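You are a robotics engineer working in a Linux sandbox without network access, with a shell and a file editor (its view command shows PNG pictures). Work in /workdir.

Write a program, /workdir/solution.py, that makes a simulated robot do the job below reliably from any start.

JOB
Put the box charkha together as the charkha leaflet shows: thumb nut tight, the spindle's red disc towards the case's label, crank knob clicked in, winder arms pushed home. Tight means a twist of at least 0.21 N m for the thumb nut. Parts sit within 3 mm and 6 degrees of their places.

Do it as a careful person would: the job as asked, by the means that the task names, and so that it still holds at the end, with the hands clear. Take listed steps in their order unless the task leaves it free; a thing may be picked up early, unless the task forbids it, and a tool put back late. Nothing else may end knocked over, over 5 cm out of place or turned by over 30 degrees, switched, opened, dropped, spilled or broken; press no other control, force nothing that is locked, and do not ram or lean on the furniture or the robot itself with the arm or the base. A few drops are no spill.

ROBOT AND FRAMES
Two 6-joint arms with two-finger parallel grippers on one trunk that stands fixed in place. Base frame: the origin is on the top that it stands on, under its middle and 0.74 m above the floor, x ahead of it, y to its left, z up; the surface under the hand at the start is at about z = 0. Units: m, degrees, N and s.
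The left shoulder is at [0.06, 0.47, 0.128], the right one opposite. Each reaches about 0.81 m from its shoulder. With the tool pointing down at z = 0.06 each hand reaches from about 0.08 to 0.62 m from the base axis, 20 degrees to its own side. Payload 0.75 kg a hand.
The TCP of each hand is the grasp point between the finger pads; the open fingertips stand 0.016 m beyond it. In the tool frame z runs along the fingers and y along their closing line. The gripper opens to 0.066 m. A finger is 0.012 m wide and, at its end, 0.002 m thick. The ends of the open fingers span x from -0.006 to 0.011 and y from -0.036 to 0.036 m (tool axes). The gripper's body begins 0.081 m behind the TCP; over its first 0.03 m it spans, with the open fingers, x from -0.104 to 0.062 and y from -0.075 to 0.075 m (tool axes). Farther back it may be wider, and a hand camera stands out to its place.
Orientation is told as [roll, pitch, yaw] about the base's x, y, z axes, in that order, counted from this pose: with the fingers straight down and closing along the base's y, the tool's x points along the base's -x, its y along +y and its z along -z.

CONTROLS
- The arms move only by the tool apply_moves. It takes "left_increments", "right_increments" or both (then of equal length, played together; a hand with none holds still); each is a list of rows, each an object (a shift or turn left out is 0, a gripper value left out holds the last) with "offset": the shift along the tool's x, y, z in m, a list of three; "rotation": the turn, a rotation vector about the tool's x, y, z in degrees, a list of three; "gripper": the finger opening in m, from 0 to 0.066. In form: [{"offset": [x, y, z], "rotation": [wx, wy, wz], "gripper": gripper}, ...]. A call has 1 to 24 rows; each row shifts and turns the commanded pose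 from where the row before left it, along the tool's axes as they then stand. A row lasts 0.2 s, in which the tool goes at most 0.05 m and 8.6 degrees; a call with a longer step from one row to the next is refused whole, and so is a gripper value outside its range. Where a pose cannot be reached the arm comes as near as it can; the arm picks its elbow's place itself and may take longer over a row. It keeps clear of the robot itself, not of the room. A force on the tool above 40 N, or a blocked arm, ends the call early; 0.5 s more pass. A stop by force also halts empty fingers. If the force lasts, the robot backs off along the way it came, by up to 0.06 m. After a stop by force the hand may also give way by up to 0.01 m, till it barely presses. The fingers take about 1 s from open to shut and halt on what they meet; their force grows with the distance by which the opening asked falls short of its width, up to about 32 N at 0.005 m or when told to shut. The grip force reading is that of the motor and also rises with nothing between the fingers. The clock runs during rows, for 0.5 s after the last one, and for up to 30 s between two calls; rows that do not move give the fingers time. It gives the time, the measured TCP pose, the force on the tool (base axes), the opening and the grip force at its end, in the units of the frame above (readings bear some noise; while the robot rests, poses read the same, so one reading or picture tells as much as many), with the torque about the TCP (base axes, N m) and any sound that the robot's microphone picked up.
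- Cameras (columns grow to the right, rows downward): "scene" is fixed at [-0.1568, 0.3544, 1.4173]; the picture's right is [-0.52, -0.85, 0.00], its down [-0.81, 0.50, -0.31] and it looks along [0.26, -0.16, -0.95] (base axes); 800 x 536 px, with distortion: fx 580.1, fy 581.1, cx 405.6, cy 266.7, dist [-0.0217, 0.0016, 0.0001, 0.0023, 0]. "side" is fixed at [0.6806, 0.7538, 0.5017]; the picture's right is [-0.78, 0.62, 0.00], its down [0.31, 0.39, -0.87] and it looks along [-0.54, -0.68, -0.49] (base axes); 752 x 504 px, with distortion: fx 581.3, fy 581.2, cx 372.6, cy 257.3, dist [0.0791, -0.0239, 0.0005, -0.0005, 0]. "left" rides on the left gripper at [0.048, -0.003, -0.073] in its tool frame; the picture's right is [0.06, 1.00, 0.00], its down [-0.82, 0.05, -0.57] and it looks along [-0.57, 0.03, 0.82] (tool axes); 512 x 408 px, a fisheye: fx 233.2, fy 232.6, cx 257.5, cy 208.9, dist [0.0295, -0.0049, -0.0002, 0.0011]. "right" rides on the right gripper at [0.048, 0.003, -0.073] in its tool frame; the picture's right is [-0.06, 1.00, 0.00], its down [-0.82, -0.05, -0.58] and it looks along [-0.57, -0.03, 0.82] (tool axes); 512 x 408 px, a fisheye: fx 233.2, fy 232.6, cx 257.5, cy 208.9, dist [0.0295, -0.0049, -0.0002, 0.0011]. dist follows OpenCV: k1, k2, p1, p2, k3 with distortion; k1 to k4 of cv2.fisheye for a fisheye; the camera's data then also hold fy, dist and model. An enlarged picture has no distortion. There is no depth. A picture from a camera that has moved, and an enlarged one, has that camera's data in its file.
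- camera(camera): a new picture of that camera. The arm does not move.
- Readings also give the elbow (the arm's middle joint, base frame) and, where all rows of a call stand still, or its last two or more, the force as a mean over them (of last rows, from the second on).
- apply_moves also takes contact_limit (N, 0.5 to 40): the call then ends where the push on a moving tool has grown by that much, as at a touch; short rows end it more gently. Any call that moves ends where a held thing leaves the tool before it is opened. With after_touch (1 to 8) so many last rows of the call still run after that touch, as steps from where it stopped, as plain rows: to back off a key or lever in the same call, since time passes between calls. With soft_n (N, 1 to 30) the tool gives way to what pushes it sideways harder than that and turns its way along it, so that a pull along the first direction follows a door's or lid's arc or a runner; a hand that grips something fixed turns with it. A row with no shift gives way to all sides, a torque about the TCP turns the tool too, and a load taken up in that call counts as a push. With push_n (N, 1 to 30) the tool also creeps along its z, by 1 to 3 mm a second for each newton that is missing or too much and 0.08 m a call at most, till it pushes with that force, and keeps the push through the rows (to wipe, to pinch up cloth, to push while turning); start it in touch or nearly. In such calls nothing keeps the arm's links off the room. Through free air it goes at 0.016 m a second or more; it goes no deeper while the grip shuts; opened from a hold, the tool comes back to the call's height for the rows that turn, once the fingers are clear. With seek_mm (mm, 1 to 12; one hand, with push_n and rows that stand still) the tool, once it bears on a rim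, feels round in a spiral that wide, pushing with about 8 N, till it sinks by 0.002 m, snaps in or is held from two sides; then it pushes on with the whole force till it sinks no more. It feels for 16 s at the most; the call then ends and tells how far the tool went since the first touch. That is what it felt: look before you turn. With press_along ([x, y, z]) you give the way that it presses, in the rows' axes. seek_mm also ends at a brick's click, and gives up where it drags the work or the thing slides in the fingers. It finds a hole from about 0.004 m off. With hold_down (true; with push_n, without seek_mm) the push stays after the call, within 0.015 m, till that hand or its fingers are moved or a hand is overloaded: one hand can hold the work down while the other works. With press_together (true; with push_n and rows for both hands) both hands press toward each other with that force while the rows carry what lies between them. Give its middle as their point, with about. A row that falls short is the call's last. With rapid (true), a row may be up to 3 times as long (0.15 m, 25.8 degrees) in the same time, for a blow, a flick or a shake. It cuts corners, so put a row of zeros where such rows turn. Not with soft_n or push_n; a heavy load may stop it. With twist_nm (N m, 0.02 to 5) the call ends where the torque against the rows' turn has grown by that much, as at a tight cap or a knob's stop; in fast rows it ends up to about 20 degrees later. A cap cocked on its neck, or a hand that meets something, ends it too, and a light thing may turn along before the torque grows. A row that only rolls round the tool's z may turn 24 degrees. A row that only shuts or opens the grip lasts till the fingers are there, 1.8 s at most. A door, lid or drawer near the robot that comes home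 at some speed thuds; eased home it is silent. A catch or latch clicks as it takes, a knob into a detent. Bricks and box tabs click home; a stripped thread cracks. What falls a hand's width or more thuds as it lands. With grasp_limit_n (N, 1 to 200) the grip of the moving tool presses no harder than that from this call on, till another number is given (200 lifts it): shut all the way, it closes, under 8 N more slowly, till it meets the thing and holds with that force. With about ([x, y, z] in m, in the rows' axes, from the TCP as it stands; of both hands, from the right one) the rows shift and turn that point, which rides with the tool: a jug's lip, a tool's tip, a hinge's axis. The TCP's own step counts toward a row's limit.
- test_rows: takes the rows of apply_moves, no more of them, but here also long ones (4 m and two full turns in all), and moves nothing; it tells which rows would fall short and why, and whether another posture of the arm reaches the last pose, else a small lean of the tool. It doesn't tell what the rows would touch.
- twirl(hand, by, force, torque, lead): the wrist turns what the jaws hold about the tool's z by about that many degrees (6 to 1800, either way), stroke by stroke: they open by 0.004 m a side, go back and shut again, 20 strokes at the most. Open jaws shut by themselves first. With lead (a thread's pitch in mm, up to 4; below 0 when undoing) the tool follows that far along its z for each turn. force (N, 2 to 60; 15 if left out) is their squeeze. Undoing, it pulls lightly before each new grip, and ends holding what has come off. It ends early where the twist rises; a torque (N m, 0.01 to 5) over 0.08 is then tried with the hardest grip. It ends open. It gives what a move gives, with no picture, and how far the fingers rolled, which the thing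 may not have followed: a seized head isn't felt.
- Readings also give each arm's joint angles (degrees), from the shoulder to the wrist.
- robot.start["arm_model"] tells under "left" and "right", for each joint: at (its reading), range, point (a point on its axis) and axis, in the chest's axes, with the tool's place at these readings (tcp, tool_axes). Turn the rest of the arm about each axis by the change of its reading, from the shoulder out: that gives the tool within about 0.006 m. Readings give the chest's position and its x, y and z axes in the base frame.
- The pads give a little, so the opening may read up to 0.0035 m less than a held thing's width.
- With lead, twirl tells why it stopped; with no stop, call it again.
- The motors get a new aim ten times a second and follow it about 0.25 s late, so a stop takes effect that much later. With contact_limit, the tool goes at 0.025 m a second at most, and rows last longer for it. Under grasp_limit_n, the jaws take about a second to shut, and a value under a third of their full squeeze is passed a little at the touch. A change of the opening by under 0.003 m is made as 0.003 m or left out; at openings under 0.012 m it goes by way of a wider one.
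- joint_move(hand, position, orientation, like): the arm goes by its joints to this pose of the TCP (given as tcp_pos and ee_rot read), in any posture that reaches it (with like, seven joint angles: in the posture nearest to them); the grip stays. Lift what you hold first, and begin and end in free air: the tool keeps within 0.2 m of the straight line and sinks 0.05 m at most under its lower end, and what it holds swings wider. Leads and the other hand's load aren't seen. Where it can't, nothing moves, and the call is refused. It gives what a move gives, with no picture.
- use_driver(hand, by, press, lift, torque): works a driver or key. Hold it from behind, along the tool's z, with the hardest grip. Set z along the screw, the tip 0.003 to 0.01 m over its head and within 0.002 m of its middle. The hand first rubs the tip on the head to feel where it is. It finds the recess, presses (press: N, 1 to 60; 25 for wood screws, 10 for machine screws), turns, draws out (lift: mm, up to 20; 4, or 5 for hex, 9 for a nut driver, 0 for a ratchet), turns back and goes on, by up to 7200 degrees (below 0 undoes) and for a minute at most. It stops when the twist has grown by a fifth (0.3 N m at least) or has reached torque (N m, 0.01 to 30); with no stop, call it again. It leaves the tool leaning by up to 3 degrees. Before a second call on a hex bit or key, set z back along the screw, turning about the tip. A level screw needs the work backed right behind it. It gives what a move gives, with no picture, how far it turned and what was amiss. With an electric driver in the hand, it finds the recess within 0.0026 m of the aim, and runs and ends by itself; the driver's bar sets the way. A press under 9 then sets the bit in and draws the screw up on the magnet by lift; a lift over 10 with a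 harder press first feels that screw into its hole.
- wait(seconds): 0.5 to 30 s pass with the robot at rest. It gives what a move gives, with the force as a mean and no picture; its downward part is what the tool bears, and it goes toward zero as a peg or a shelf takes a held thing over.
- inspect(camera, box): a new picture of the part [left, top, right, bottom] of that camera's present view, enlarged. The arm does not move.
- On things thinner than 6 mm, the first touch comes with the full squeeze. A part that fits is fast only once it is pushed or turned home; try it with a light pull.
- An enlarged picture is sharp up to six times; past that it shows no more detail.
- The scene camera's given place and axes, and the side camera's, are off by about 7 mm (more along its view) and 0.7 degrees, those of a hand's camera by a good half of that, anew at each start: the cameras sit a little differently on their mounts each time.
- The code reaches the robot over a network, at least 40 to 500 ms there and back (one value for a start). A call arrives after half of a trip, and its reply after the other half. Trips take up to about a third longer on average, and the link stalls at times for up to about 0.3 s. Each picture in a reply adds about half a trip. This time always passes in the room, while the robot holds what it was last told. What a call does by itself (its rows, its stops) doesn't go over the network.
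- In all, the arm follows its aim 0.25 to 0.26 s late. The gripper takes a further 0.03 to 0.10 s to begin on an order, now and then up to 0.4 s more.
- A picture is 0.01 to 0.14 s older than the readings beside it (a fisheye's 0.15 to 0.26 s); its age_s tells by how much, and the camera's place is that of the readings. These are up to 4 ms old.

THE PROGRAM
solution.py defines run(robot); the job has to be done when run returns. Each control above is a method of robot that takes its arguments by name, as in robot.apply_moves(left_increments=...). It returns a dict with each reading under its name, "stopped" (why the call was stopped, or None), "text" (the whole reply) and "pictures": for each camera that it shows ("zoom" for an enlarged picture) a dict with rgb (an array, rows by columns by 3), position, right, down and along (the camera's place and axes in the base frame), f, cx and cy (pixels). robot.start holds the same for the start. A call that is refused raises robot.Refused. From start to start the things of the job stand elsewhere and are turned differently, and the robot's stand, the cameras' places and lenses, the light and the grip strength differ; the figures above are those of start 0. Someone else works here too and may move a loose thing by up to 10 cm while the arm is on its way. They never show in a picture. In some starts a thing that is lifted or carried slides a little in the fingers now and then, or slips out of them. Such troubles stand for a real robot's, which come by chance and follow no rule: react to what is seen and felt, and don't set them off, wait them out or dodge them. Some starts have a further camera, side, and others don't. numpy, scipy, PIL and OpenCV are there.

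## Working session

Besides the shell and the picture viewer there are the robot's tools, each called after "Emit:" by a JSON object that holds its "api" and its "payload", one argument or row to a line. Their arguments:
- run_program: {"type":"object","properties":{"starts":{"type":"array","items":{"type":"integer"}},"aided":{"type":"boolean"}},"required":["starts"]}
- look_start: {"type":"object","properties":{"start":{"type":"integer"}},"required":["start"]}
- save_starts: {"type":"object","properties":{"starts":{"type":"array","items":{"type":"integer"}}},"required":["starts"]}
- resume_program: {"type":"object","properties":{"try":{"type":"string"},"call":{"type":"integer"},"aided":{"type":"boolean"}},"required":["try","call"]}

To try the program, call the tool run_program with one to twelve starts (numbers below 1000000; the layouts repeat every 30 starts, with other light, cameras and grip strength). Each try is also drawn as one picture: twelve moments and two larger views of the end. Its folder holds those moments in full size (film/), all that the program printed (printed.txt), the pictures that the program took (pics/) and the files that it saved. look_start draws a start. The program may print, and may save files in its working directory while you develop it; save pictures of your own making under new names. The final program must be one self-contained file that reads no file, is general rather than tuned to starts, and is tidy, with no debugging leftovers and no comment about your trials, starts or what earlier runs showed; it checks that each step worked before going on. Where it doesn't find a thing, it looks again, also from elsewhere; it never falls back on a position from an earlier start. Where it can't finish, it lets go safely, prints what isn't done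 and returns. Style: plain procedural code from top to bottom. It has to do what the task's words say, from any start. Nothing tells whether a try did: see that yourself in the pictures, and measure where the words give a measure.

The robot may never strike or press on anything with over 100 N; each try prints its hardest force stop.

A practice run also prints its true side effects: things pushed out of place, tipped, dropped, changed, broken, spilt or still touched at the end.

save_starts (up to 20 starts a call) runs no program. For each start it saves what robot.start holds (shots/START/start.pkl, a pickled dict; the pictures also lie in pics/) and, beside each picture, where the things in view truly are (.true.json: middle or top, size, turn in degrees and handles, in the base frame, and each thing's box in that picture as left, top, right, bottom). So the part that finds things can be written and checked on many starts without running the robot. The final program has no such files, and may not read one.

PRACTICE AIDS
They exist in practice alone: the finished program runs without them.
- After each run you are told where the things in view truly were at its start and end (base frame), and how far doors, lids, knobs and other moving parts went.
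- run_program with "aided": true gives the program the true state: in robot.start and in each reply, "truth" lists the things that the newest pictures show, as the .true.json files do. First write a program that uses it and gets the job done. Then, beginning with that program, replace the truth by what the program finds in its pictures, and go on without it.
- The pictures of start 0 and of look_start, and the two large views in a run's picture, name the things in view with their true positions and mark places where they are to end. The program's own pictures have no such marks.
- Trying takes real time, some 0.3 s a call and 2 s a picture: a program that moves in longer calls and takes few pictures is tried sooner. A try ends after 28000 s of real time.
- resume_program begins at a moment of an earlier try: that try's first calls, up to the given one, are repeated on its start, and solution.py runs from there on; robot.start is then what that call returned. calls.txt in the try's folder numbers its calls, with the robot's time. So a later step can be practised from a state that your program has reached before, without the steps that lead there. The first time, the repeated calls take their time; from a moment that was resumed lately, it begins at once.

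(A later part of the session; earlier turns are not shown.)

```bash
cd /workdir && cat src/a_* src/b_* src/c_*
```

```text
"""Put the box charkha together, part by part, in the order of its leaflet.

The hand cameras do all the measuring: 3D models of the parts, the case and the
fingers are fitted to the edges in their pictures.
"""
from functools import lru_cache

import numpy as np
import cv2
from scipy.optimize import least_squares
from scipy.spatial import ConvexHull, cKDTree
from scipy.spatial.transform import Rotation

MM = 1e-3
DEG = np.pi / 180
UP = np.array([0.0, 0.0, 1.0])
inv = np.linalg.inv
norm = np.linalg.norm


# ---------------------------------------------------------------- poses

def rot_x(a):
    c, s = np.cos(a), np.sin(a)
    return np.array([[1, 0, 0], [0, c, -s], [0, s, c]])


def rot_y(a):
    c, s = np.cos(a), np.sin(a)
    return np.array([[c, 0, s], [0, 1, 0], [-s, 0, c]])


def rot_z(a):
    c, s = np.cos(a), np.sin(a)
    return np.array([[c, -s, 0], [s, c, 0], [0, 0, 1]])


def rot(vector):
    return cv2.Rodrigues(np.asarray(vector, float))[0]


def rotvec(R):
    return Rotation.from_matrix(R[:3, :3]).as_rotvec()


def pose(R=np.eye(3), p=(0, 0, 0)):
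    M = np.eye(4)
    M[:3, :3] = R
    M[:3, 3] = p
    return M


def shift(x, y, z):
    return pose(p=(x, y, z))


def twist(x):
    """Pose from a shift and a rotation vector."""
    return pose(rot(x[3:6]), x[:3])


def untwist(M):
    return np.r_[M[:3, 3], rotvec(M)]


def apply(M, X):
    return np.asarray(X) @ M[:3, :3].T + M[:3, 3]


def unit(v):
    return v / (norm(v, axis=-1, keepdims=True) + 1e-15)


def wrap(a, period=2 * np.pi):
    return (a + period / 2) % period - period / 2


def heading(v):
    return np.arctan2(v[1], v[0])


def tilt_of(M):
    return np.arccos(np.clip(M[2, 2], -1, 1))


def turn_onto(a, b):
    """The shortest rotation that takes the direction a to the direction b."""
    axis = np.cross(a, b)
    return rot(unit(axis) * np.arctan2(norm(axis), np.dot(a, b)))


def about(point, R):
    """A rotation about a point."""
    return pose(R, point - R @ point)


def upright(p, yaw=0.0):
    return pose(rot_z(yaw), p)


# ---------------------------------------------------------------- solid models (sizes in mm)

def cell(normals, points, corners, colour):
    """A convex piece of a model: its planes, bounding sphere and colour."""
    corners = corners.reshape(-1, 3)
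    middle = (corners.min(0) + corners.max(0)) / 2
    return {"planes": np.c_[normals, (normals * points).sum(1)], "corners": corners, "middle": middle,
            "radius": norm(corners - middle, axis=1).max(), "colour": np.r_[colour, 0.0][:4]}


def loft(rings, colour):
    """A solid through parallel convex polygons. An edge is its two ends and its two face normals."""
    V = np.asarray(rings, float) * MM
    cap = unit(np.cross(V[0], np.roll(V[0], -1, 0)).sum(0))
    if cap @ (V[-1].mean(0) - V[0].mean(0)) < 0:
        V, cap = V[:, ::-1], -cap
    W = np.roll(V, -1, 1)
    n = unit(np.cross(W[1:] - V[:-1], V[1:] - W[:-1]))
    caps = np.tile(cap, (1, V.shape[1], 1))
    bands = np.concatenate([-caps, n, caps])
    edges = np.concatenate([np.stack([V, W, bands[:-1], bands[1:]], 2).reshape(-1, 4, 3),
                            np.stack([V[:-1], V[1:], n, np.roll(n, 1, 1)], 2).reshape(-1, 4, 3)])
    cells = [cell(np.vstack([n[k], -cap, cap]), np.vstack([V[k], V[k, 0], V[k + 1, 0]]), V[k:k + 2], colour)
             for k in range(len(V) - 1) if (V[k + 1, 0] - V[k, 0]) @ cap > 1e-6]
    return {"edges": edges, "cells": cells}


def rect(x0, x1, y0, y1, z):
    return [(x0, y0, z), (x1, y0, z), (x1, y1, z), (x0, y1, z)]


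def circle(r, z, x=0.0, y=0.0, n=32):
    a = np.arange(n) * 2 * np.pi / n
    r = r * (1 + (np.pi / n) ** 2 / 3)
    return np.c_[x + r * np.cos(a), y + r * np.sin(a), np.full(n, z)]


def box(x0, x1, y0, y1, z0, z1, colour):
    return loft([rect(x0, x1, y0, y1, z0), rect(x0, x1, y0, y1, z1)], colour)


def lathe(profile, colour, x=0.0, y=0.0, n=32):
    return loft([circle(r, z, x, y, n) for r, z in profile], colour)


def bulk(model):
    """The model as something that only hides what lies behind it."""
    return {"edges": model["edges"][:0], "cells": model["cells"]}


def opening(ring, normal, colour):
    """A hole's mouth, as a dark patch on a face."""
    ring, normal = np.asarray(ring, float), np.asarray(normal, float)
    patch = loft([ring - 0.1 * normal, ring + 0.02 * normal], colour)
    return {"edges": patch["edges"][len(ring):2 * len(ring)], "cells": patch["cells"]}


def join(*models):
    return {"edges": np.concatenate([m["edges"] for m in models]), "cells": sum((m["cells"] for m in models), [])}


def skin(model, gap=4 * MM):
    """Points all over a model's surface, about so far apart."""
    points = []
    for c in model["cells"]:
        low, high = c["corners"].reshape(2, -1, 1, 3)
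        outlines = [low, high]
        for ring in (low, high):
            outlines += list(np.linspace(ring, ring.mean(0), 2 + int(norm(ring - ring.mean(0), axis=2).max() / gap)))
        outlines += list(np.linspace(low, high, 2 + int(norm(high - low, axis=2).max() / gap)))
        for ring in outlines:
            side = np.roll(ring, 1, 0) - ring
            along = np.linspace(0, 1, 1 + int(norm(side, axis=2).max() / gap), endpoint=False)
            points.append((ring + along[:, None] * side).reshape(-1, 3))
    points = np.vstack(points)
    return points[np.unique(np.round(points / gap), axis=0, return_index=True)[1]]


def placed(model, M):
    R, p = M[:3, :3], M[:3, 3]
    edges = model["edges"] @ R.T
    edges[:, :2] += p
    cells = []
    for c in model["cells"]:
        n = c["planes"][:, :3] @ R.T
        cells.append(dict(c, planes=np.c_[n, c["planes"][:, 3] + n @ p], corners=apply(M, c["corners"]),
                          middle=apply(M, c["middle"])))
    return {"edges": edges, "cells": cells}


# ---------------------------------------------------------------- the kit and the gripper

CLOTH, HOLE, BLACK = (95, 115, 135), (45, 32, 22), (62, 60, 60)
TEAK, BEECH, MAPLE, ROSEWOOD, RED = (170, 115, 78), (225, 178, 112), (238, 200, 135), (105, 64, 58), (215, 40, 45)
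# A fourth value marks a metal: it mirrors what is round it, so its edges may show any step in tone.
STEEL, BRASS = (170, 158, 145, 1), (205, 165, 60, 1)
ALUMINIUM, MIRROR = (190, 188, 182, 1), (150, 160, 170, 1)

FLOOR, RIM, STUD_X, TALL_X, SHORT_X = 16, 24.45, -108, -22, 105
STUD_TOP, TALL_TOP, SHORT_TOP = 42.3, 85.6, 66.2
HOLDER_HOLE, NOTCH_X, CRANK_X, DISC_TOP, SOCKET_Z = 22, -26, 48, 11.2, 31.5


def bore(r, z, x=0.0):
    return opening(circle(r, z, x, 0, 16), UP, HOLE)


def case_fittings():
    pins = [lathe([(2.8, FLOOR), (2.8, top - 2), (1.9, top)], STEEL, x, 0, 12)
            for x, top in ((STUD_X, STUD_TOP), (TALL_X, TALL_TOP), (SHORT_X, SHORT_TOP))]
    return join(*pins, *[box(-166, -126.4, y - 3.1, y + 3.1, FLOOR, 20.8, ROSEWOOD) for y in (-32.9, 32.9)])


def case_model():
    outer, inner = (-190.1, 190.1, -80, 80), (-183.2, 183.2, -73.15, 73.15)
    rims = loft([rect(*outer, 0), rect(*outer, RIM), rect(*inner, RIM + 1e-4), rect(*inner, FLOOR)], TEAK)
    boards = [box(*outer, 0, FLOOR, TEAK)]
    boards += [box(*outer[:2], inner[k], outer[k], 0, RIM, TEAK) for k in (2, 3)]
    boards += [box(inner[k], outer[k], *outer[2:], 0, RIM, TEAK) for k in (0, 1)]
    return join({"edges": rims["edges"][4:16], "cells": []}, *map(bulk, boards), case_fittings())


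def holder_model():
    pieces = [box(-38, 38, -29, 29, 0, 11.7, BEECH), bore(3.55, 11.7, HOLDER_HOLE)]
    for s in (1, -1):
        pieces.append(box(NOTCH_X - 10.9, NOTCH_X + 10.9, 21.05 * s, 29 * s, 11.7, 33.8, BEECH))
        pieces += [loft([rect(NOTCH_X + k * gap, NOTCH_X + k * 10.9, 21.05 * s, 29 * s, z)
                         for gap, z in ((2.1, 33.8), (2.1, 39.7), (5.9, 45.9))], BEECH) for k in (1, -1)]
    return join(*pieces)


def wheel_model(r, low, high, top):
    return join(lathe([(r, low), (r, high)], BEECH, n=56), lathe([(15, high + 0.7), (15, top - 0.7)], BEECH),
                bulk(lathe([(15, 0), (15, top - 1), (14, top)], BEECH)), bore(3.25, top))


def hub_model():
    socket = opening([(25, y, SOCKET_Z + z) for y, z in ((-6.3, -6.1), (6.3, -6.1), (6.3, 6.1), (-6.3, 6.1))],
                     (1, 0, 0), (15, 10, 10))
    return join(box(-25, 25, -25, 25, 20, 42, ROSEWOOD), lathe([(15, 0), (15, 20)], ROSEWOOD),
                *[placed(socket, upright((0, 0, 0), k * np.pi / 2)) for k in range(4)])


def winder_arm_model():
    bar = loft([[(x, -w, 6 - w), (x, w, 6 - w), (x, w, 6 + w), (x, -w, 6 + w)]
                for x, w in ((-44.1, 4.35), (-40, 6.08), (44.1, 6.08))], MAPLE)
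    return join(bar, lathe([(4.45, 12.08), (2.45, 27.7), (4.8, 36), (3.05, 39.1)], MAPLE, 37.1, 0, 12))


MODELS = {
    "case": case_model(),
    "spindle holder": holder_model(),
    "thumb nut": join(opening(circle(13.85, 17), UP, ALUMINIUM), bore(3.28, 17.05),
                      bulk(lathe([(13.85, 5), (13.85, 16.9)], MIRROR)), bulk(lathe([(7, 0), (7, 5)], MIRROR))),
    "spindle": join(lathe([(1.45, -42), (1.45, 80), (0.8, 82)], STEEL, n=8), lathe([(10.65, 36.1), (10.65, 38.1)], RED),
                    lathe([(5.5, -19), (6.75, -17.5), (6.75, -4), (4.95, 0), (6.75, 4), (6.75, 17.5), (5.5, 19)],
                          BLACK, n=16)),
    "brass bush": join(lathe([(8.4, 0), (8.98, 0.6), (8.98, 11.5), (8.4, 12.1)], BRASS), bore(3.28, 12.1)),
    "small wheel": wheel_model(44, 15.85, 24.2, 40),
    "large wheel": wheel_model(66, 1, DISC_TOP, 32),
    "crank knob": join(lathe([(1.7, 0), (2.87, 1.9), (2.87, 10)], STEEL, n=12),
                       lathe([(7.9, 10), (7.9, 13.1), (6.45, 17), (8.93, 26.1), (8.85, 36.8), (5, 41)], RED, n=20)),
    "winder hub": hub_model(),
    "winder arm": winder_arm_model(),
    "spindle rest": join(box(-32, 32, -18, 18, 0, 7.3, TEAK),
                         *[box(21 * s, 29 * s, 2.2 * k, 10 * k, 7.3, 24.8, TEAK) for s in (1, -1) for k in (1, -1)]),
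    "knob block": join(box(-30, 30, -20, 20, 0, 20, TEAK), bore(3.5, 20)),
    "mast": lathe([(50, 0), (50, 45), (28, 65), (28, 400)], BLACK, n=12),
    "arm base": lathe([(103, 0), (103, 15), (78, 30), (78, 160)], BLACK, n=16),
}
ON_REST = pose(rot_y(np.pi / 2), (0, 0, 21.3 * MM))
ROUND = ("thumb nut", "brass bush", "small wheel", "large wheel", "crank knob", "spindle")
SPINNING = (*ROUND, "winder hub")


@lru_cache(None)
def skin_of(kind):
    return skin(MODELS[kind], {"mast": 12, "arm base": 12, "case": 5}.get(kind, 3.5) * MM)


@lru_cache(None)
def middle_of(kind):
    return skin_of(kind).mean(0) * ((0, 0, 1) if kind in ROUND else 1)


@lru_cache(None)
def stances(kind):
    """The poses in which a part can lie on a flat top, its middle over the origin; the usual one first."""
    planes = ConvexHull(np.vstack([c["corners"] for c in MODELS[kind]["cells"]])).equations
    down, height = planes[:, :3], -(planes[:, :3] @ middle_of(kind) + planes[:, 3])
    steady = (height / np.maximum(down @ down.T, 1e-9)).min(1) > height - 1e-6
    upright_first = down[:, 2] < -0.999 if kind not in ("crank knob", "spindle") else 0
    found = []
    for k in np.argsort(height - upright_first):
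        if steady[k] and not any(abs(down[k, 2] + M[2, 2]) < 0.1 if kind in ROUND else -M[2, :3] @ down[k] > 0.96
                                 for M in found):
            R = turn_onto(down[k], -UP) if down[k, 2] < 0.999 else rot_x(np.pi)
            found.append(pose(R, UP * height[k] - R @ middle_of(kind)))
    return found


def finger(side, g):
    return loft([rect(-20.3, 17.8, side * (g / 2 + 5.1), side * (g / 2 + 25.2), -35),
                 rect(-1.9, 8, side * g / 2, side * (g / 2 + 1.5), 15.9)], BLACK)


@lru_cache(64)
def seen_fingers(g):
    """The fingers at an opening of g mm as the hand camera sees them, in the tool's frame."""
    return join(*[dict(finger(s, g), edges=finger(s, g)["edges"][4:]) for s in (1, -1)],
                *[bulk(box(-30, 28, s * (g / 2 + 5), s * (g / 2 + 70), -68, -27, BLACK)) for s in (1, -1)])


@lru_cache(64)
def gripper(g):
    """The room that the hand takes at an opening of g mm, with some to spare round its body."""
    return join(*[finger(s, g) for s in (1, -1)],
                *[box(-26, 24, s * (g / 2 + 4), s * (g / 2 + 44), -81, -30, BLACK) for s in (1, -1)],
                box(-110, 67, -80, 80, -150, -76, BLACK), box(28, 68, -22, 22, -81, -66, BLACK),
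                box(-40, 40, -40, 40, -240, -150, BLACK))
```

```bash
cd /workdir && cat src/d_* src/e_*
```

```text
# ---------------------------------------------------------------- fitting models to pictures

SURE = 0.5  # the share of a model's outline that has to lie on edges for a fit to be believed


def pixels(view, X):
    """Where points of the camera's frame lie in the picture."""
    x, y, z = X[..., 0], X[..., 1], X[..., 2]
    if view.get("model") == "fisheye":
        r = np.hypot(x, y) + 1e-12
        t = np.arctan2(r, z)
        k1, k2, k3, k4 = view["dist"]
        s = t * (1 + t * t * (k1 + t * t * (k2 + t * t * (k3 + t * t * k4)))) / r
    else:
        s = 1 / np.maximum(z, 1e-3)
    return np.stack([view["cx"] + view["f"] * s * x, view["cy"] + view.get("fy", view["f"]) * s * y], -1)


def pixel_rays(view):
    """The direction of each pixel of a fisheye picture, in the camera's frame."""
    h, w = view["rgb"].shape[:2]
    x, y = np.meshgrid((np.arange(w) - view["cx"]) / view["f"], (np.arange(h) - view["cy"]) / view["fy"])
    r, t = np.hypot(x, y) + 1e-12, np.linspace(0, 1.55, 300)
    t = np.interp(r, (pixels(view, np.c_[np.sin(t), 0 * t, np.cos(t)])[:, 0] - view["cx"]) / view["f"], t)
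    return np.stack([np.sin(t) * x / r, np.sin(t) * y / r, np.cos(t)], -1).astype(np.float32)


def in_picture(view, u, margin=4):
    h, w = view["rgb"].shape[:2]
    ok = (u[..., 0] > margin) & (u[..., 0] < w - 1 - margin) & (u[..., 1] > margin) & (u[..., 1] < h - 1 - margin)
    if view.get("model") == "fisheye":
        ok &= np.hypot(u[..., 0] - view["cx"], u[..., 1] - view["cy"]) < 0.48 * w - margin
    return ok


def tones(rgb):
    """Brightness and two hue channels, on a log scale so that shadows change only the first."""
    g = np.log(np.asarray(rgb, np.float32) + 24)
    return np.stack([g.mean(-1) / 0.3, (g[..., 0] - g[..., 2]) / 0.22, (g[..., 0] - g[..., 1]) / 0.18], -1)


def cast(scene, eye, rays):
    """Distance to, and shaded colour of, the first solid along each ray."""
    depth = np.full(len(rays), 9.0)
    colour = np.tile(np.r_[CLOTH, 0.0], (len(rays), 1))
    for model, M in scene:
        R = M[:3, :3]
        o, d = (eye - M[:3, 3]) @ R, rays @ R
        for c in model["cells"]:
            to = c["middle"] - o
            near = np.flatnonzero(to @ to - np.maximum(d @ to, 0) ** 2 < c["radius"] ** 2)
            if len(near) == 0:
                continue
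            n = c["planes"][:, :3]
            rate = d[near] @ n.T
            t = (c["planes"][:, 3] - n @ o) / np.where(rate == 0, 1e-12, rate)
            entry = np.where(rate < 0, t, -1.0)
            face = entry.argmax(1)
            first = entry[np.arange(len(near)), face]
            hit = (first > 0) & (first < np.where(rate >= 0, t, 9.0).min(1)) & (first < depth[near])
            depth[near[hit]] = first[hit]
            colour[near[hit]] = c["colour"] * (0.5 + 0.5 * np.maximum(n[face[hit]] @ R[2], -0.3))[:, None]
    return depth, colour


def outline(model, M, view, others=(), gap=5.0, most=450):
    """Sample points on the model's visible edges, with the step in tone expected across each."""
    C = view["pose"]
    eye, E = C[:3, 3], model["edges"]
    to_eye = apply(inv(M), eye) - E[:, 0]
    front, front2 = (to_eye * E[:, 2]).sum(1) > 0, (to_eye * E[:, 3]).sum(1) > 0
    index = np.flatnonzero((front != front2) | (front & ((E[:, 2] * E[:, 3]).sum(1) < 0.87)))
    K = inv(C) @ M
    steps = np.linspace(0, 1, 9)
    ends = apply(K, E[index, :1] + steps[:, None] * (E[index, 1:2] - E[index, :1]))
    u = pixels(view, ends)
    seen = in_picture(view, u, -60) & (ends[..., 2] > 0.01)
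    length = np.minimum(norm(np.diff(u, axis=1), axis=2), 300) * (seen[:, 1:] | seen[:, :-1])
    total = np.r_[0, np.cumsum(length)]
    gap = max(gap, total[-1] / (2 * most))
    at = np.arange(gap / 2, total[-1], gap)
    k = np.searchsorted(total, at) - 1
    edge, part = index[k // 8], (k % 8 + (at - total[k]) / (total[k + 1] - total[k])) / 8
    X = E[edge, 0] + part[:, None] * (E[edge, 1] - E[edge, 0])
    D = unit(E[edge, 1] - E[edge, 0])
    ok = in_picture(view, pixels(view, apply(K, X)))
    X, D = X[ok], D[ok]
    to = apply(M, X) - eye
    ray = unit(to)
    across = unit(np.cross(ray, D @ M[:3, :3].T)) / view["f"]
    scene = [(model, M), *others, *[hider for hider in view["hiders"] if hider[0] is not model]]
    depth, colour = cast(scene, eye, np.vstack([unit(ray + across), unit(ray - across)]))
    depth, colour = depth.reshape(2, -1), colour.reshape(2, -1, 4)
    step = tones(colour[0, :, :3]) - tones(colour[1, :, :3])
    matt = colour[..., 3:].max(0) == 0
    slack = 0.6 * MM + 4 * norm(to, axis=1) / view["f"]
    ok = (depth.max(0) > norm(to, axis=1) - slack) & (depth.min(0) > norm(to, axis=1) - 6 * slack)
    ok &= norm(step, axis=1) > 0.4
    return {"X": X[ok], "D": D[ok], "step": unit(step * matt)[ok], "weight": np.minimum(1, norm(step[ok], axis=1) / 2)}


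def linearise(samples, M, view):
    """Pixels and normals of the samples, and how the pixels move with a twist of the model."""
    K = inv(view["pose"]) @ M
    X = samples["X"]
    P = apply(K, X)
    u = pixels(view, P)
    J = np.stack([(pixels(view, P + 1e-6 * K[:3, a]) - u) / 1e-6 for a in range(3)], 2)
    tangent = unit((J @ samples["D"][..., None])[..., 0])
    return u, np.c_[-tangent[:, 1], tangent[:, 0]], np.concatenate([J, np.cross(X[:, None], J)], 2)


def toned(view, level=0):
    """The picture's tones, halved in size so many times."""
    levels = view.setdefault("tones", [])
    while len(levels) <= level:
        levels.append(cv2.pyrDown(levels[-1]) if levels else tones(view["rgb"]))
    return levels[level]


def strength(change, step):
    """How much of a measured change in tone counts: all that goes with the expected step, else a part of it."""
    return np.maximum((change * step).sum(-1), np.where(step.any(-1), 0.6, 0.75) * norm(change, axis=-1))


def likeness(change, step):
    """How well measured changes in tone agree with the expected steps, from 0 to 1."""
    along = np.maximum(strength(change, step), 0) ** 2
    return along / (along + 0.25) * along / ((change * change).sum(-1) + 1e-6)


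def read_at(image, u):
    u = u.astype(np.float32)
    return cv2.remap(image, u[..., 0], u[..., 1], cv2.INTER_LINEAR, borderMode=cv2.BORDER_REPLICATE)


def search(sets, M, spread, rng, count=700):
    """A coarse-to-fine random search for the twist that lays the samples on like edges."""
    lin = []
    for view, samples in sets:
        pick = slice(None, None, 1 + len(samples["X"]) * len(sets) // 160)
        lin.append((view, samples["step"][pick].astype(np.float32), samples["weight"][pick],
                    *[a[pick] for a in linearise(samples, M, view)]))
    x = rng.standard_normal((count, 6)) @ spread.T
    x[0], size, to_sigma = 0, 1.0, inv(spread)
    while True:
        score, finest = -0.01 * (norm(x @ to_sigma.T, axis=1) ** 2) / 6, True
        for view, step, weight, u, n, J in lin:
            reach = size * np.sqrt(((n[:, None] @ J @ spread) ** 2).sum((1, 2)).mean())
            level = int(np.clip(np.ceil(np.log2(reach / 3.5)), 0, 4))
            finest &= reach < 1.6
            at = (u + (x @ J.reshape(-1, 6).T).reshape(len(x), -1, 2)) / 2 ** level
            image = toned(view, level)
            change = read_at(image, at + 1.3 * n) - read_at(image, at - 1.3 * n)
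            score += likeness(change, step) @ weight / weight.sum() / len(lin)
        best = x[np.argsort(-score)[:12]]
        if finest or size < 0.02:
            return best[0]
        size /= 2
        x = best[np.arange(count // 2) % 12] + size * rng.standard_normal((count // 2, 6)) @ spread.T
        x[:12] = best


def edge_offsets(view, samples, u, n, reach):
    """For each sample, the likeliest edge along its normal: its change in tone, its distance and its likeness."""
    s = np.arange(-reach - 3, reach + 3.01, 0.5)
    line = u[:, None] + s[:, None] * n[:, None]
    side = 1.5 * np.c_[n[:, 1], -n[:, 0]][:, None]
    profile = sum(read_at(toned(view), line + k * side) for k in (-1, 0, 1)) / 3
    k = np.arange(-5, 6) * 0.5
    kernel = k * np.exp(-k * k / 1.3)
    change = cv2.filter2D(profile, -1, (3 * kernel / (kernel @ k))[None].astype(np.float32))[:, 5:-5]
    s = s[6:-6]
    along = strength(change, samples["step"][:, None])
    peak = (along[:, 1:-1] > along[:, :-2]) & (along[:, 1:-1] >= along[:, 2:])
    like = likeness(change[:, 1:-1], samples["step"][:, None]) * peak
    j, i = (like * np.exp(-(s / reach) ** 2)).argmax(1), np.arange(len(u))
    a, b, c = along[i, j], along[i, j + 1], along[i, j + 2]
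    return change[i, j + 1], s[j] + np.clip(0.25 * (a - c) / np.minimum(a - 2 * b + c, -1e-6), -0.5, 0.5), like[i, j]


def fit(model, start, views, sigma, others=()):
    """Fit a model to pictures. sigma says how far it may be from start, along and about its own axes.

    Blur shifts an edge towards its darker side, so that shift is fitted too, for each of the three tones.
    Returns the pose, the share of its outline that lies on like edges, and the pose's covariance.
    """
    spread = np.diag(sigma) if np.ndim(sigma) == 1 else sigma
    prior = np.diag([0, 0, 0, 0, 0, 0, 8.0, 16, 16])
    prior[:6, :6] = inv(spread @ spread.T)
    M, H, score = start, prior, 0.0
    for stage, reaches in enumerate([(), (4, 3), (2.5, 2, 2)]):
        sets = [(v, outline(v.get("subject", model), M, v, others)) for v in views]
        sets = [(v, s) for v, s in sets if len(s["X"]) >= 8]
        if not sets:
            return start, 0.0, spread @ spread.T
        if stage == 0:
            M = M @ twist(search(sets, M, spread, np.random.default_rng(0)))
        for reach in reaches:
            rows = []
            for view, samples in sets:
                u, n, J = linearise(samples, M, view)
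                change, d, like = edge_offsets(view, samples, u, n, reach)
                rows.append(np.c_[(n[:, None] @ J)[:, 0], np.tanh(change / 3), d, like, samples["weight"]])
            rows = np.vstack(rows)
            J, d, like, weight = rows[:, :9], *rows[:, 9:].T
            x, away = np.zeros(9), np.r_[untwist(inv(start) @ M), 0, 0, 0]
            for _ in range(4):
                w = like * weight / (1 + ((d - J @ x) / (0.35 * reach)) ** 2) ** 2
                H = prior + J.T @ (J * w[:, None])
                x = np.linalg.solve(H, J.T @ (w * d) - prior @ away)
            M = M @ twist(x[:6])
            score = np.average(np.minimum(1, like / 0.4) * (np.abs(d - J @ x) < 1.2), weights=weight)
    return M, score, inv(H)[:6, :6]


# ---------------------------------------------------------------- the arms

DOWN = np.diag([-1.0, 1.0, -1.0])
UPPER_ARM, FOREARM, HAND = np.array([0.05955, 0, 0.3]), 0.3, 0.1997
LOWEST = np.radians([-76, -100, 19, -165, 10, -173])
HIGHEST = np.radians([76, 69, 172, 165, 124, 173])
LEEWAY = np.radians([2, 2, 11, 5, 3, 6])
OPEN, EMPTY = 66, 1.5

arms = {}
sounds = []


class Trouble(Exception):
    """An attempt at a step did not work out."""


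def links(arm, q):
    """The elbow, the wrist and the tool's pose for the joint angles q."""
    R = rot_z(q[0]) @ rot_y(q[1])
    elbow = arm["shoulder"] + R @ UPPER_ARM
    R = R @ rot_y(q[2])
    wrist = elbow + R[:, 2] * FOREARM
    R = R @ rot_z(q[3]) @ rot_y(q[4]) @ rot_z(q[5])
    return elbow, wrist, pose(R, wrist + R[:, 2] * HAND)


def joint_angles(arm, M):
    w = M[:3, 3] - M[:3, 2] * HAND - arm["shoulder"]
    d, upper, crank = norm(w), norm(UPPER_ARM), np.arctan2(UPPER_ARM[0], UPPER_ARM[2])
    bend = np.arccos(max(-1, min(1, (d * d - upper ** 2 - FOREARM ** 2) / (2 * upper * FOREARM))))
    lean = np.arctan2(np.hypot(w[0], w[1]), w[2]) - np.arctan2(FOREARM * np.sin(bend), upper + FOREARM * np.cos(bend))
    W = (rot_z(heading(w)) @ rot_y(lean + bend)).T @ M[:3, :3]
    return np.array([heading(w), lean - crank, bend + crank, np.arctan2(W[1, 2], W[0, 2]),
                     np.arccos(max(-1, min(1, W[2, 2]))), np.arctan2(W[2, 1], -W[2, 0])])


def tool_pose(arm, q=None):
    """Where the tool truly is when the joints read q, by the arm's calibration."""
    return shift(*arm["errors"][6:]) @ links(arm, (arm["q"] if q is None else q) + arm["errors"][:6])[2]


def aim(arm, M):
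    """The joint readings at which the tool truly is at M."""
    return joint_angles(arm, shift(*-arm["errors"][6:]) @ M) - arm["errors"][:6]


def in_range(q, spare=0.0):
    return bool((q > LOWEST + spare * LEEWAY).all() and (q < HIGHEST - spare * LEEWAY).all())


def droop(q):
    """How far each joint's command lies from the middle of the band in which its friction holds it."""
    return np.radians([0, -0.6 - np.sin(q[1] + 0.2), -0.48 * np.sin(q[1] + q[2]), 0, 0, 0])


def friction(q):
    """How far each joint trails its command while it turns."""
    return np.radians([0.33, 0.55 + 0.3 * abs(np.sin(q[1] + 0.2)), 0.42, 0.14, 0.18, 0.28])


def take_readings(reply):
    for name, arm in arms.items():
        R = Rotation.from_euler("xyz", reply[name + "_ee_rot"], degrees=True).as_matrix()
        arm["q"] = joint_angles(arm, pose(R @ DOWN, reply[name + "_tcp_pos"]))
        arm["width"] = reply[name + "_grip_width"] / MM
        arm["force"], arm["torque"] = np.array(reply[name + "_contact_force"]), np.array(reply[name + "_ft_torque"])
    sounds.extend(line for line in reply.get("text", "").split("\n") if line.startswith("heard"))
    return reply


def set_up_arms(robot):
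    arms.clear()
    for name in ("left", "right"):
        shoulder = np.add(robot.start["arm_model"][name]["point"][1], robot.start["chest position"])
        arms[name] = {"name": name, "robot": robot, "shoulder": shoulder, "errors": np.zeros(9), "trim": np.zeros(6),
                      "opening": OPEN, "held": None, "parked": False, "sightings": [], "idle twists": [0.07]}
    take_readings(robot.start)
    for name, arm in arms.items():
        arm["lens"] = dict(robot.start["pictures"][name])
        arm["mount"], arm["rays"] = inv(tool_pose(arm)) @ camera_pose(arm["lens"]), pixel_rays(arm["lens"])
        lose_command(arm)


def lose_command(arm):
    """After a stop the commanded pose is the measured one, but only roughly so."""
    arm["command"], arm["exact"] = arm["q"], False


def renew_command(arm):
    """In free air, set the commanded pose anew if it is known only roughly."""
    if arm["exact"]:
        return
    q = np.clip(arm["q"] + droop(arm["q"]), LOWEST, HIGHEST)
    M = links(arm, q)[2]
    try:
        take_readings(arm["robot"].joint_move(
            hand=arm["name"], position=M[:3, 3].tolist(),
            orientation=Rotation.from_matrix(M[:3, :3] @ DOWN).as_euler("xyz", degrees=True).tolist()))
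        arm["command"], arm["exact"] = q, True
    except arm["robot"].Refused:
        pass


def play(arm, commands, **options):
    """Take the commanded joint angles through these values, a row each or more. Returns the last reply."""
    rows, last = [], arm["command"]
    for command in commands:
        count = 1
        while True:
            poses = [links(arm, q)[2] for q in np.linspace(last, command, count + 1)]
            steps = [untwist(inv(A) @ B) for A, B in zip(poses, poses[1:])]
            if all(norm(s[:3]) < 0.045 and norm(s[3:]) < 8.4 * DEG for s in steps):
                break
            count += 1 + count // 8
        rows += [{"offset": s[:3].tolist(), "rotation": np.degrees(s[3:]).tolist()} for s in steps]
        last = command
    if arm["opening"] != arm.get("told"):
        rows[len(rows) > 1]["gripper"] = arm["opening"] * MM
        arm["told"] = arm["opening"]
    for k in range(0, len(rows), 24):
        reply = take_readings(arm["robot"].apply_moves(**{arm["name"] + "_increments": rows[k:k + 24]}, **options))
        if reply["stopped"] or "out of reach" in reply["text"]:
            lose_command(arm)
            note("cut short", arm["name"], reply["stopped"], [t for t in reply["text"].split("\n") if "reach" in t])  #DBG
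            reply["stopped"] = reply["stopped"] or "out of reach"
            return reply
    arm["command"] = last
    if "push_n" in options:
        lose_command(arm)
    return reply


def follow(arm, path, **options):
    """Lead the joints along a path of readings, allowing for their droop and friction."""
    commands = []
    for before, q in zip([arm["q"], *path], path):
        step = q - before
        way = np.clip(step / (0.06 * np.abs(step).max() + 1e-9), -1, 1)
        commands.append(q + droop(q) + arm["trim"] + way * friction(q))
    return play(arm, commands + commands[-1:], **options)


def slide(arm, goal, step=0.02, start=None, **options):
    """Move the tool in a straight line."""
    start = tool_pose(arm) if start is None else start
    way, turn = goal[:3, 3] - start[:3, 3], rotvec(inv(start) @ goal)
    count = int(max(norm(way) / step, norm(turn) / (8 * DEG))) + 1
    path = [aim(arm, pose(start[:3, :3] @ rot(turn * s), start[:3, 3] + way * s))
            for s in np.arange(1, count + 1) / count]
    if not all(in_range(q) for q in path):
        raise Trouble("a straight move is out of reach")
    return follow(arm, path, **options)


def move(arm, goal, step=0.02, start=None):
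    """The same, where nothing should be in the way."""
    stopped = slide(arm, goal, step, start)["stopped"]
    if stopped:
        raise Trouble("the %s hand was stopped (%s)" % (arm["name"], stopped))


def approach(arm, goal, way, beyond=0.0):
    """Draw back, then run up to the goal along way, and so far past it, with every joint turning one way."""
    q = aim(arm, goal)
    run_up = aim(arm, shift(*-way * 10 * MM) @ goal) - q
    run_up = np.where(np.abs(run_up) < 0.5 * DEG, np.where(run_up < 0, -0.5, 0.5) * DEG, run_up)
    path = [q + run_up * s for s in (1, 1, 0.7, 0.4, 0.15, 0)]
    path += [aim(arm, shift(*way * d) @ goal) for d in np.linspace(0, beyond, 1 + int(beyond / (2 * MM)))[1:]]
    if not all(in_range(q) for q in path):
        raise Trouble("the place is out of reach")
    stopped = follow(arm, path)["stopped"]
    if stopped:
        raise Trouble("the %s hand was stopped (%s)" % (arm["name"], stopped))


def settle(arm, goal, way, tolerance):
    """Approach the goal again and again, trimming the command, until the joints' friction leaves the tool in line."""
    q = aim(arm, goal)
    for attempt in range(3):
        approach(arm, goal, way)
        off = tool_pose(arm)[:3, 3] - goal[:3, 3]
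        aside, turned = norm(off - way * (off @ way)), norm(rotvec(inv(goal) @ tool_pose(arm)))
        note("    settle", off / MM, turned / DEG, (arm["q"] - q) / DEG)  #DBG
        arm["trim"] = np.clip(arm["trim"] + (q - arm["q"]) / (attempt + 2), -2 * DEG, 2 * DEG)
        if max(aside, 0.07 * turned, abs(off @ way) / 2) < tolerance:
            return


def roll(arm, angle, pace=22 * DEG, **options):
    """Turn the wrist alone. Returns why it was stopped, or None."""
    count = int(abs(angle) / pace) + 1
    rows = [{"rotation": [0, 0, float(angle / count / DEG)]}] * count
    reply = take_readings(arm["robot"].apply_moves(**{arm["name"] + "_increments": rows}, **options))
    arm["command"] = arm["command"] + angle * np.eye(6)[5]
    if reply["stopped"]:
        lose_command(arm)
    return reply["stopped"]


def rest(arm, seconds=0.5):
    return take_readings(arm["robot"].wait(seconds=seconds))


def set_fingers(arm, width, slack=True):
    """Open or shut the fingers; with the arm slack, it does not spring when they let go."""
    arm["opening"] = width
    return play(arm, [arm["q"] + droop(arm["q"]) if slack and arm["exact"] else arm["command"]] * 2)
```

```bash
cd /workdir && cat src/f_* src/g_* src/h_*
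```

```text
# ---------------------------------------------------------------- keeping clear of things

things = []
last_seen = {}


def add_thing(kind, M, **more):
    things.append({"kind": kind, "pose": M, "fitted": False, "tries": 0, "failed": [], **more})
    return things[-1]


def of_kind(kind):
    return [t for t in things if t["kind"] == kind]


def the(kind):
    return of_kind(kind)[0]


def forget(thing):
    last_seen[thing["kind"]] = apply(thing["pose"], middle_of(thing["kind"]))
    things[:] = [t for t in things if t is not thing]


def relocate(thing, M):
    """Set a thing's pose, and take along all that sits on it."""
    change = M @ inv(thing["pose"])
    for other in things:
        if "seat" in other and other["seat"]["base"] is thing:
            relocate(other, change @ other["pose"])
    thing["pose"] = M


def in_hand(thing):
    return any(arm["held"] is thing for arm in arms.values())


def obstacles(*but):
    """Surface points of all that stands on the table."""
    return np.vstack([apply(t["pose"], t["points"] if "points" in t else skin_of(t["kind"])) for t in things
                      if not in_hand(t) and not any(t is b for b in but)]).astype(np.float32)


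def gap_to(model, M, points, most=0.03):
    """How far a model at M keeps from the points, up to most."""
    points = points[(np.abs(points - M[:3, 3]) < 0.27).all(1)]
    local, gap = (points - M[:3, 3]) @ M[:3, :3], most
    for c in model["cells"]:
        near = local[(np.abs(local - c["middle"]) < c["radius"] + most).all(1)]
        if len(near):
            gap = min(gap, (near @ c["planes"][:, :3].T - c["planes"][:, 3]).max(1).min())
    return gap


def lowest(model, M):
    return min((c["corners"] @ M[2, :3]).min() for c in model["cells"]) + M[2, 3]


def arm_gap(arm, q, opening, points, load=None):
    """How far the hand, with its load, and the forearm keep from the points, the table and the upper arm."""
    elbow, wrist, _ = links(arm, q)
    M = tool_pose(arm, q)
    hand = gripper(round(opening))
    gap = min(gap_to(hand, M, points), lowest(hand, M) + 6 * MM,
              gap_to(hand, M, np.linspace(arm["shoulder"], elbow, 12), 0.07) - 0.04)
    high = points[points[:, 2] > min(elbow[2], wrist[2]) - 0.08]
    if len(high):
        along = np.clip((high - elbow) @ (wrist - elbow) / FOREARM ** 2, 0, 1)
        gap = min(gap, norm(high - elbow - along[:, None] * (wrist - elbow), axis=1).min() - 0.045)
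    if load:
        model, M = MODELS[load["kind"]], M @ load["grip"]
        gap = min(gap, gap_to(model, M, points), lowest(model, M))
    return gap


def raised(arm, M, height):
    """Joint angles with the tool at that height over M, drawn towards the shoulder if it cannot reach."""
    inward = unit((arm["shoulder"] - M[:3, 3]) * (1, 1, 0))
    rise = max(0, height - M[2, 3])
    for pull in np.linspace(0, 1.2 * rise, 9):
        q = aim(arm, shift(*(inward * pull + UP * rise)) @ M)
        if in_range(q, 0.3):
            return q


def spaced(arm, a, b, gap):
    """Joint angles on the way from a to b, with the hand moving about so far from one to the next."""
    A, B = tool_pose(arm, a), tool_pose(arm, b)
    way = norm(A[:3, 3] - B[:3, 3]) + 0.12 * np.abs(b - a)[3:].max()
    return list(np.linspace(a, b, int(way / gap) + 2)[1:])


def route(arm, goal):
    """The lowest way to the goal, up, across and down, that keeps well clear of everything."""
    points, here, end = obstacles(), tool_pose(arm), aim(arm, goal)

    def gap(q):
        return arm_gap(arm, q, max(arm["width"], arm["opening"]), points, arm["held"])

    least = min(gap(arm["q"]), gap(end), 4 * MM) - 2 * MM
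    for height in (0, 0.07, 0.1, 0.13, 0.16, 0.2, 0.25, 0.31):
        first, last = raised(arm, here, height), raised(arm, goal, height)
        if first is None or last is None:
            continue
        up, down = spaced(arm, arm["q"], first, 0.02), spaced(arm, last, end, 0.02)
        if all(gap(q) > 14 * MM for q in [first, *spaced(arm, first, last, 0.015)]) and all(
                gap(q) > least for q in up + down):
            return [*up, first, last, last, *down] if height else [end]


def travel(arm, goal):
    """Take the tool to the goal through free air."""
    for other in arms.values():
        if other is not arm and not other["parked"]:
            park(other)
    arm["parked"] = False
    go(arm, goal)


def go(arm, goal):
    path = route(arm, goal) if in_range(aim(arm, goal)) else None
    if path is None:
        raise Trouble("there is no clear way for the %s hand" % arm["name"])
    arm["trim"] = np.zeros(6)
    stopped = follow(arm, path)["stopped"]
    if stopped:
        raise Trouble("the %s hand was stopped on its way (%s)" % (arm["name"], stopped))
    renew_command(arm)


def park(arm):
    side = np.sign(arm["shoulder"][1])
    go(arm, pose(rot_z(-0.3 * side) @ DOWN, (0.3, 0.45 * side, 0.27)))
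    arm["parked"] = True


# ---------------------------------------------------------------- looking

def camera_pose(picture):
    U, _, V = np.linalg.svd(np.c_[picture["right"], picture["down"], picture["along"]])
    return pose(U @ V, picture["position"])


def aimed(view):
    """The view, with the camera's pose by the arm's present calibration."""
    arm = arms[view["arm"]]
    view["tool"] = tool_pose(arm, view["q"])
    view["pose"] = view["tool"] @ arm["mount"]
    view["hiders"] = [(model, view["tool"] @ M) for model, M in view["hand"]]
    return view


def take_picture(arm, points=None, margin=14):
    """A picture by the hand's camera; given points, an enlarged one of what lies round them."""
    if points is None:
        reply = arm["robot"].camera(camera=arm["name"])
    else:
        u = pixels(arm["lens"], apply(inv(tool_pose(arm) @ arm["mount"]), points))
        half = float(np.clip((u.max(0) - u.min(0)).max() / 2 + margin, 72, 150))
        x, y = np.clip((u.max(0) + u.min(0)) / 2, half, (512 - half, 408 - half)).tolist()
        reply = arm["robot"].inspect(camera=arm["name"], box=[x - half, y - half, x + half, y + half])
    view = dict(next(iter(reply["pictures"].values())), arm=arm["name"], q=arm["q"], width=arm["width"])
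    keep(view)  #DBG
    view["hand"] = [(seen_fingers(round(arm["width"])), np.eye(4))]
    if arm["held"]:
        view["hand"].append((MODELS[arm["held"]["kind"]], arm["held"]["grip"]))
    return aimed(view)


def viewpoints(arm, target, distance, way=-UP, yaws=range(0, 360, 30)):
    """Tool poses from which the camera has a free view of the target, the likeliest first."""
    sight = DOWN @ unit(np.array([-0.12, 0, 1]))
    ways = [way] + [rot(lean * DEG * unit(np.cross(way, (np.cos(a), np.sin(a), 0.01)))) @ way
                    for lean in (12, 24, 36, 48) for a in np.arange(8) * np.pi / 4]
    found = []
    for w in ways:
        for yaw in yaws:
            R = turn_onto(rot_z(yaw * DEG) @ sight, w) @ rot_z(yaw * DEG) @ DOWN
            M = pose(R, target - w * distance - R @ arm["mount"][:3, 3])
            q = aim(arm, M)
            if in_range(q, 1.5):
                found.append((np.arccos(min(1, w @ way)) + 0.05 * np.abs(q - arm["q"]).sum(), len(found), M, q))
    points = obstacles()
    return (M for _, _, M, q in sorted(found) if arm_gap(arm, q, OPEN, points, arm["held"]) > 20 * MM)


def nearest_arms(point):
    return sorted(arms.values(), key=lambda arm: abs(norm(arm["shoulder"] - point) - 0.38))


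def look_at(arm, target, distance, **more):
    """Go and take a picture of the target, or return None if the hand cannot get there."""
    for _, M in zip(range(3), viewpoints(arm, target, distance, **more)):
        try:
            travel(arm, M)
        except Trouble:
            continue
        return take_picture(arm)


# ---------------------------------------------------------------- calibrating the arms

BACKDROP = [(bulk(box(-900, 900, -900, 900, 300, 310, (340, 340, 340))), np.eye(4))]
ERROR_SPREAD = np.r_[np.radians([2, 2, 2, 2, 2, 2]), np.full(3, 6 * MM)]


def fit_mount(arm, views):
    """Find where the camera sits on the hand from pictures of the fingers. Returns how well they fit."""
    views = [dict(v, pose=arm["mount"], hiders=[], subject=seen_fingers(round(v["width"], 1))) for v in views]
    sigma = [4 * MM] * 3 + [0.25 * DEG] * 3
    tries = [fit(None, shift(0, 0, z * MM), views, sigma, BACKDROP) for z in (0, -4, 4)]
    M, score, _ = max(tries, key=lambda t: t[1])
    note("mount", arm["name"], untwist(M) / MM, [round(t[1], 2) for t in tries])  #DBG
    if score > 0.5:
        arm["mount"] = inv(M) @ arm["mount"]
    return score


def about_camera(view, M, shift_sigma, turn_sigma):
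    """The spread of a model's pose M that comes from doubt about the camera's place and direction."""
    K = inv(M) @ view["pose"]
    R = K[:3, :3]
    return np.block([[R * shift_sigma, np.cross(K[:3, 3], R.T).T * turn_sigma], [0 * R, R * turn_sigma]])


def sight_case(view, case, doubt, others=(), zooms=()):
    """Fit the case in one view and keep the result for calibrating. Returns the fit's score."""
    M = case["pose"]
    for k in (doubt, doubt / 3) if doubt > 1 else (doubt,):
        M, score, cov = fit(MODELS["case"], M, [view, *zooms], about_camera(view, M, 2.5 * MM * k, 0.6 * DEG * k), others)
    if score > 0.55:
        play_in_joints = about_camera(view, M, 0.6 * MM, 0.12 * DEG)
        weight = inv(np.linalg.cholesky(2 * cov + play_in_joints @ play_in_joints.T))
        arms[view["arm"]]["sightings"].append((view["q"], inv(view["tool"]) @ M, weight))
    return score


def misfits(arm, errors, case_pose):
    trial = dict(arm, errors=errors)
    out = [weight @ untwist(inv(tool_pose(trial, q) @ seen) @ case_pose) for q, seen, weight in arm["sightings"]]
    return np.concatenate([errors / ERROR_SPREAD] + [r / (1 + r @ r / 16) ** 0.4 for r in out])


def calibrate_both(case):
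    """Fit the arms' joint offsets, the shifts of their bases and the place of the case to all sightings of it."""
    def case_pose(x):
        return upright((x[18], x[19], 0), x[20])

    left, right, M = arms["left"], arms["right"], case["pose"]
    x = least_squares(lambda x: np.r_[misfits(left, x[:9], case_pose(x)), misfits(right, x[9:18], case_pose(x))],
                      np.r_[left["errors"], right["errors"], M[:2, 3], heading(M[:, 0])], ftol=1e-4).x
    left["errors"], right["errors"], case["pose"] = x[:9], x[9:18], case_pose(x)
```

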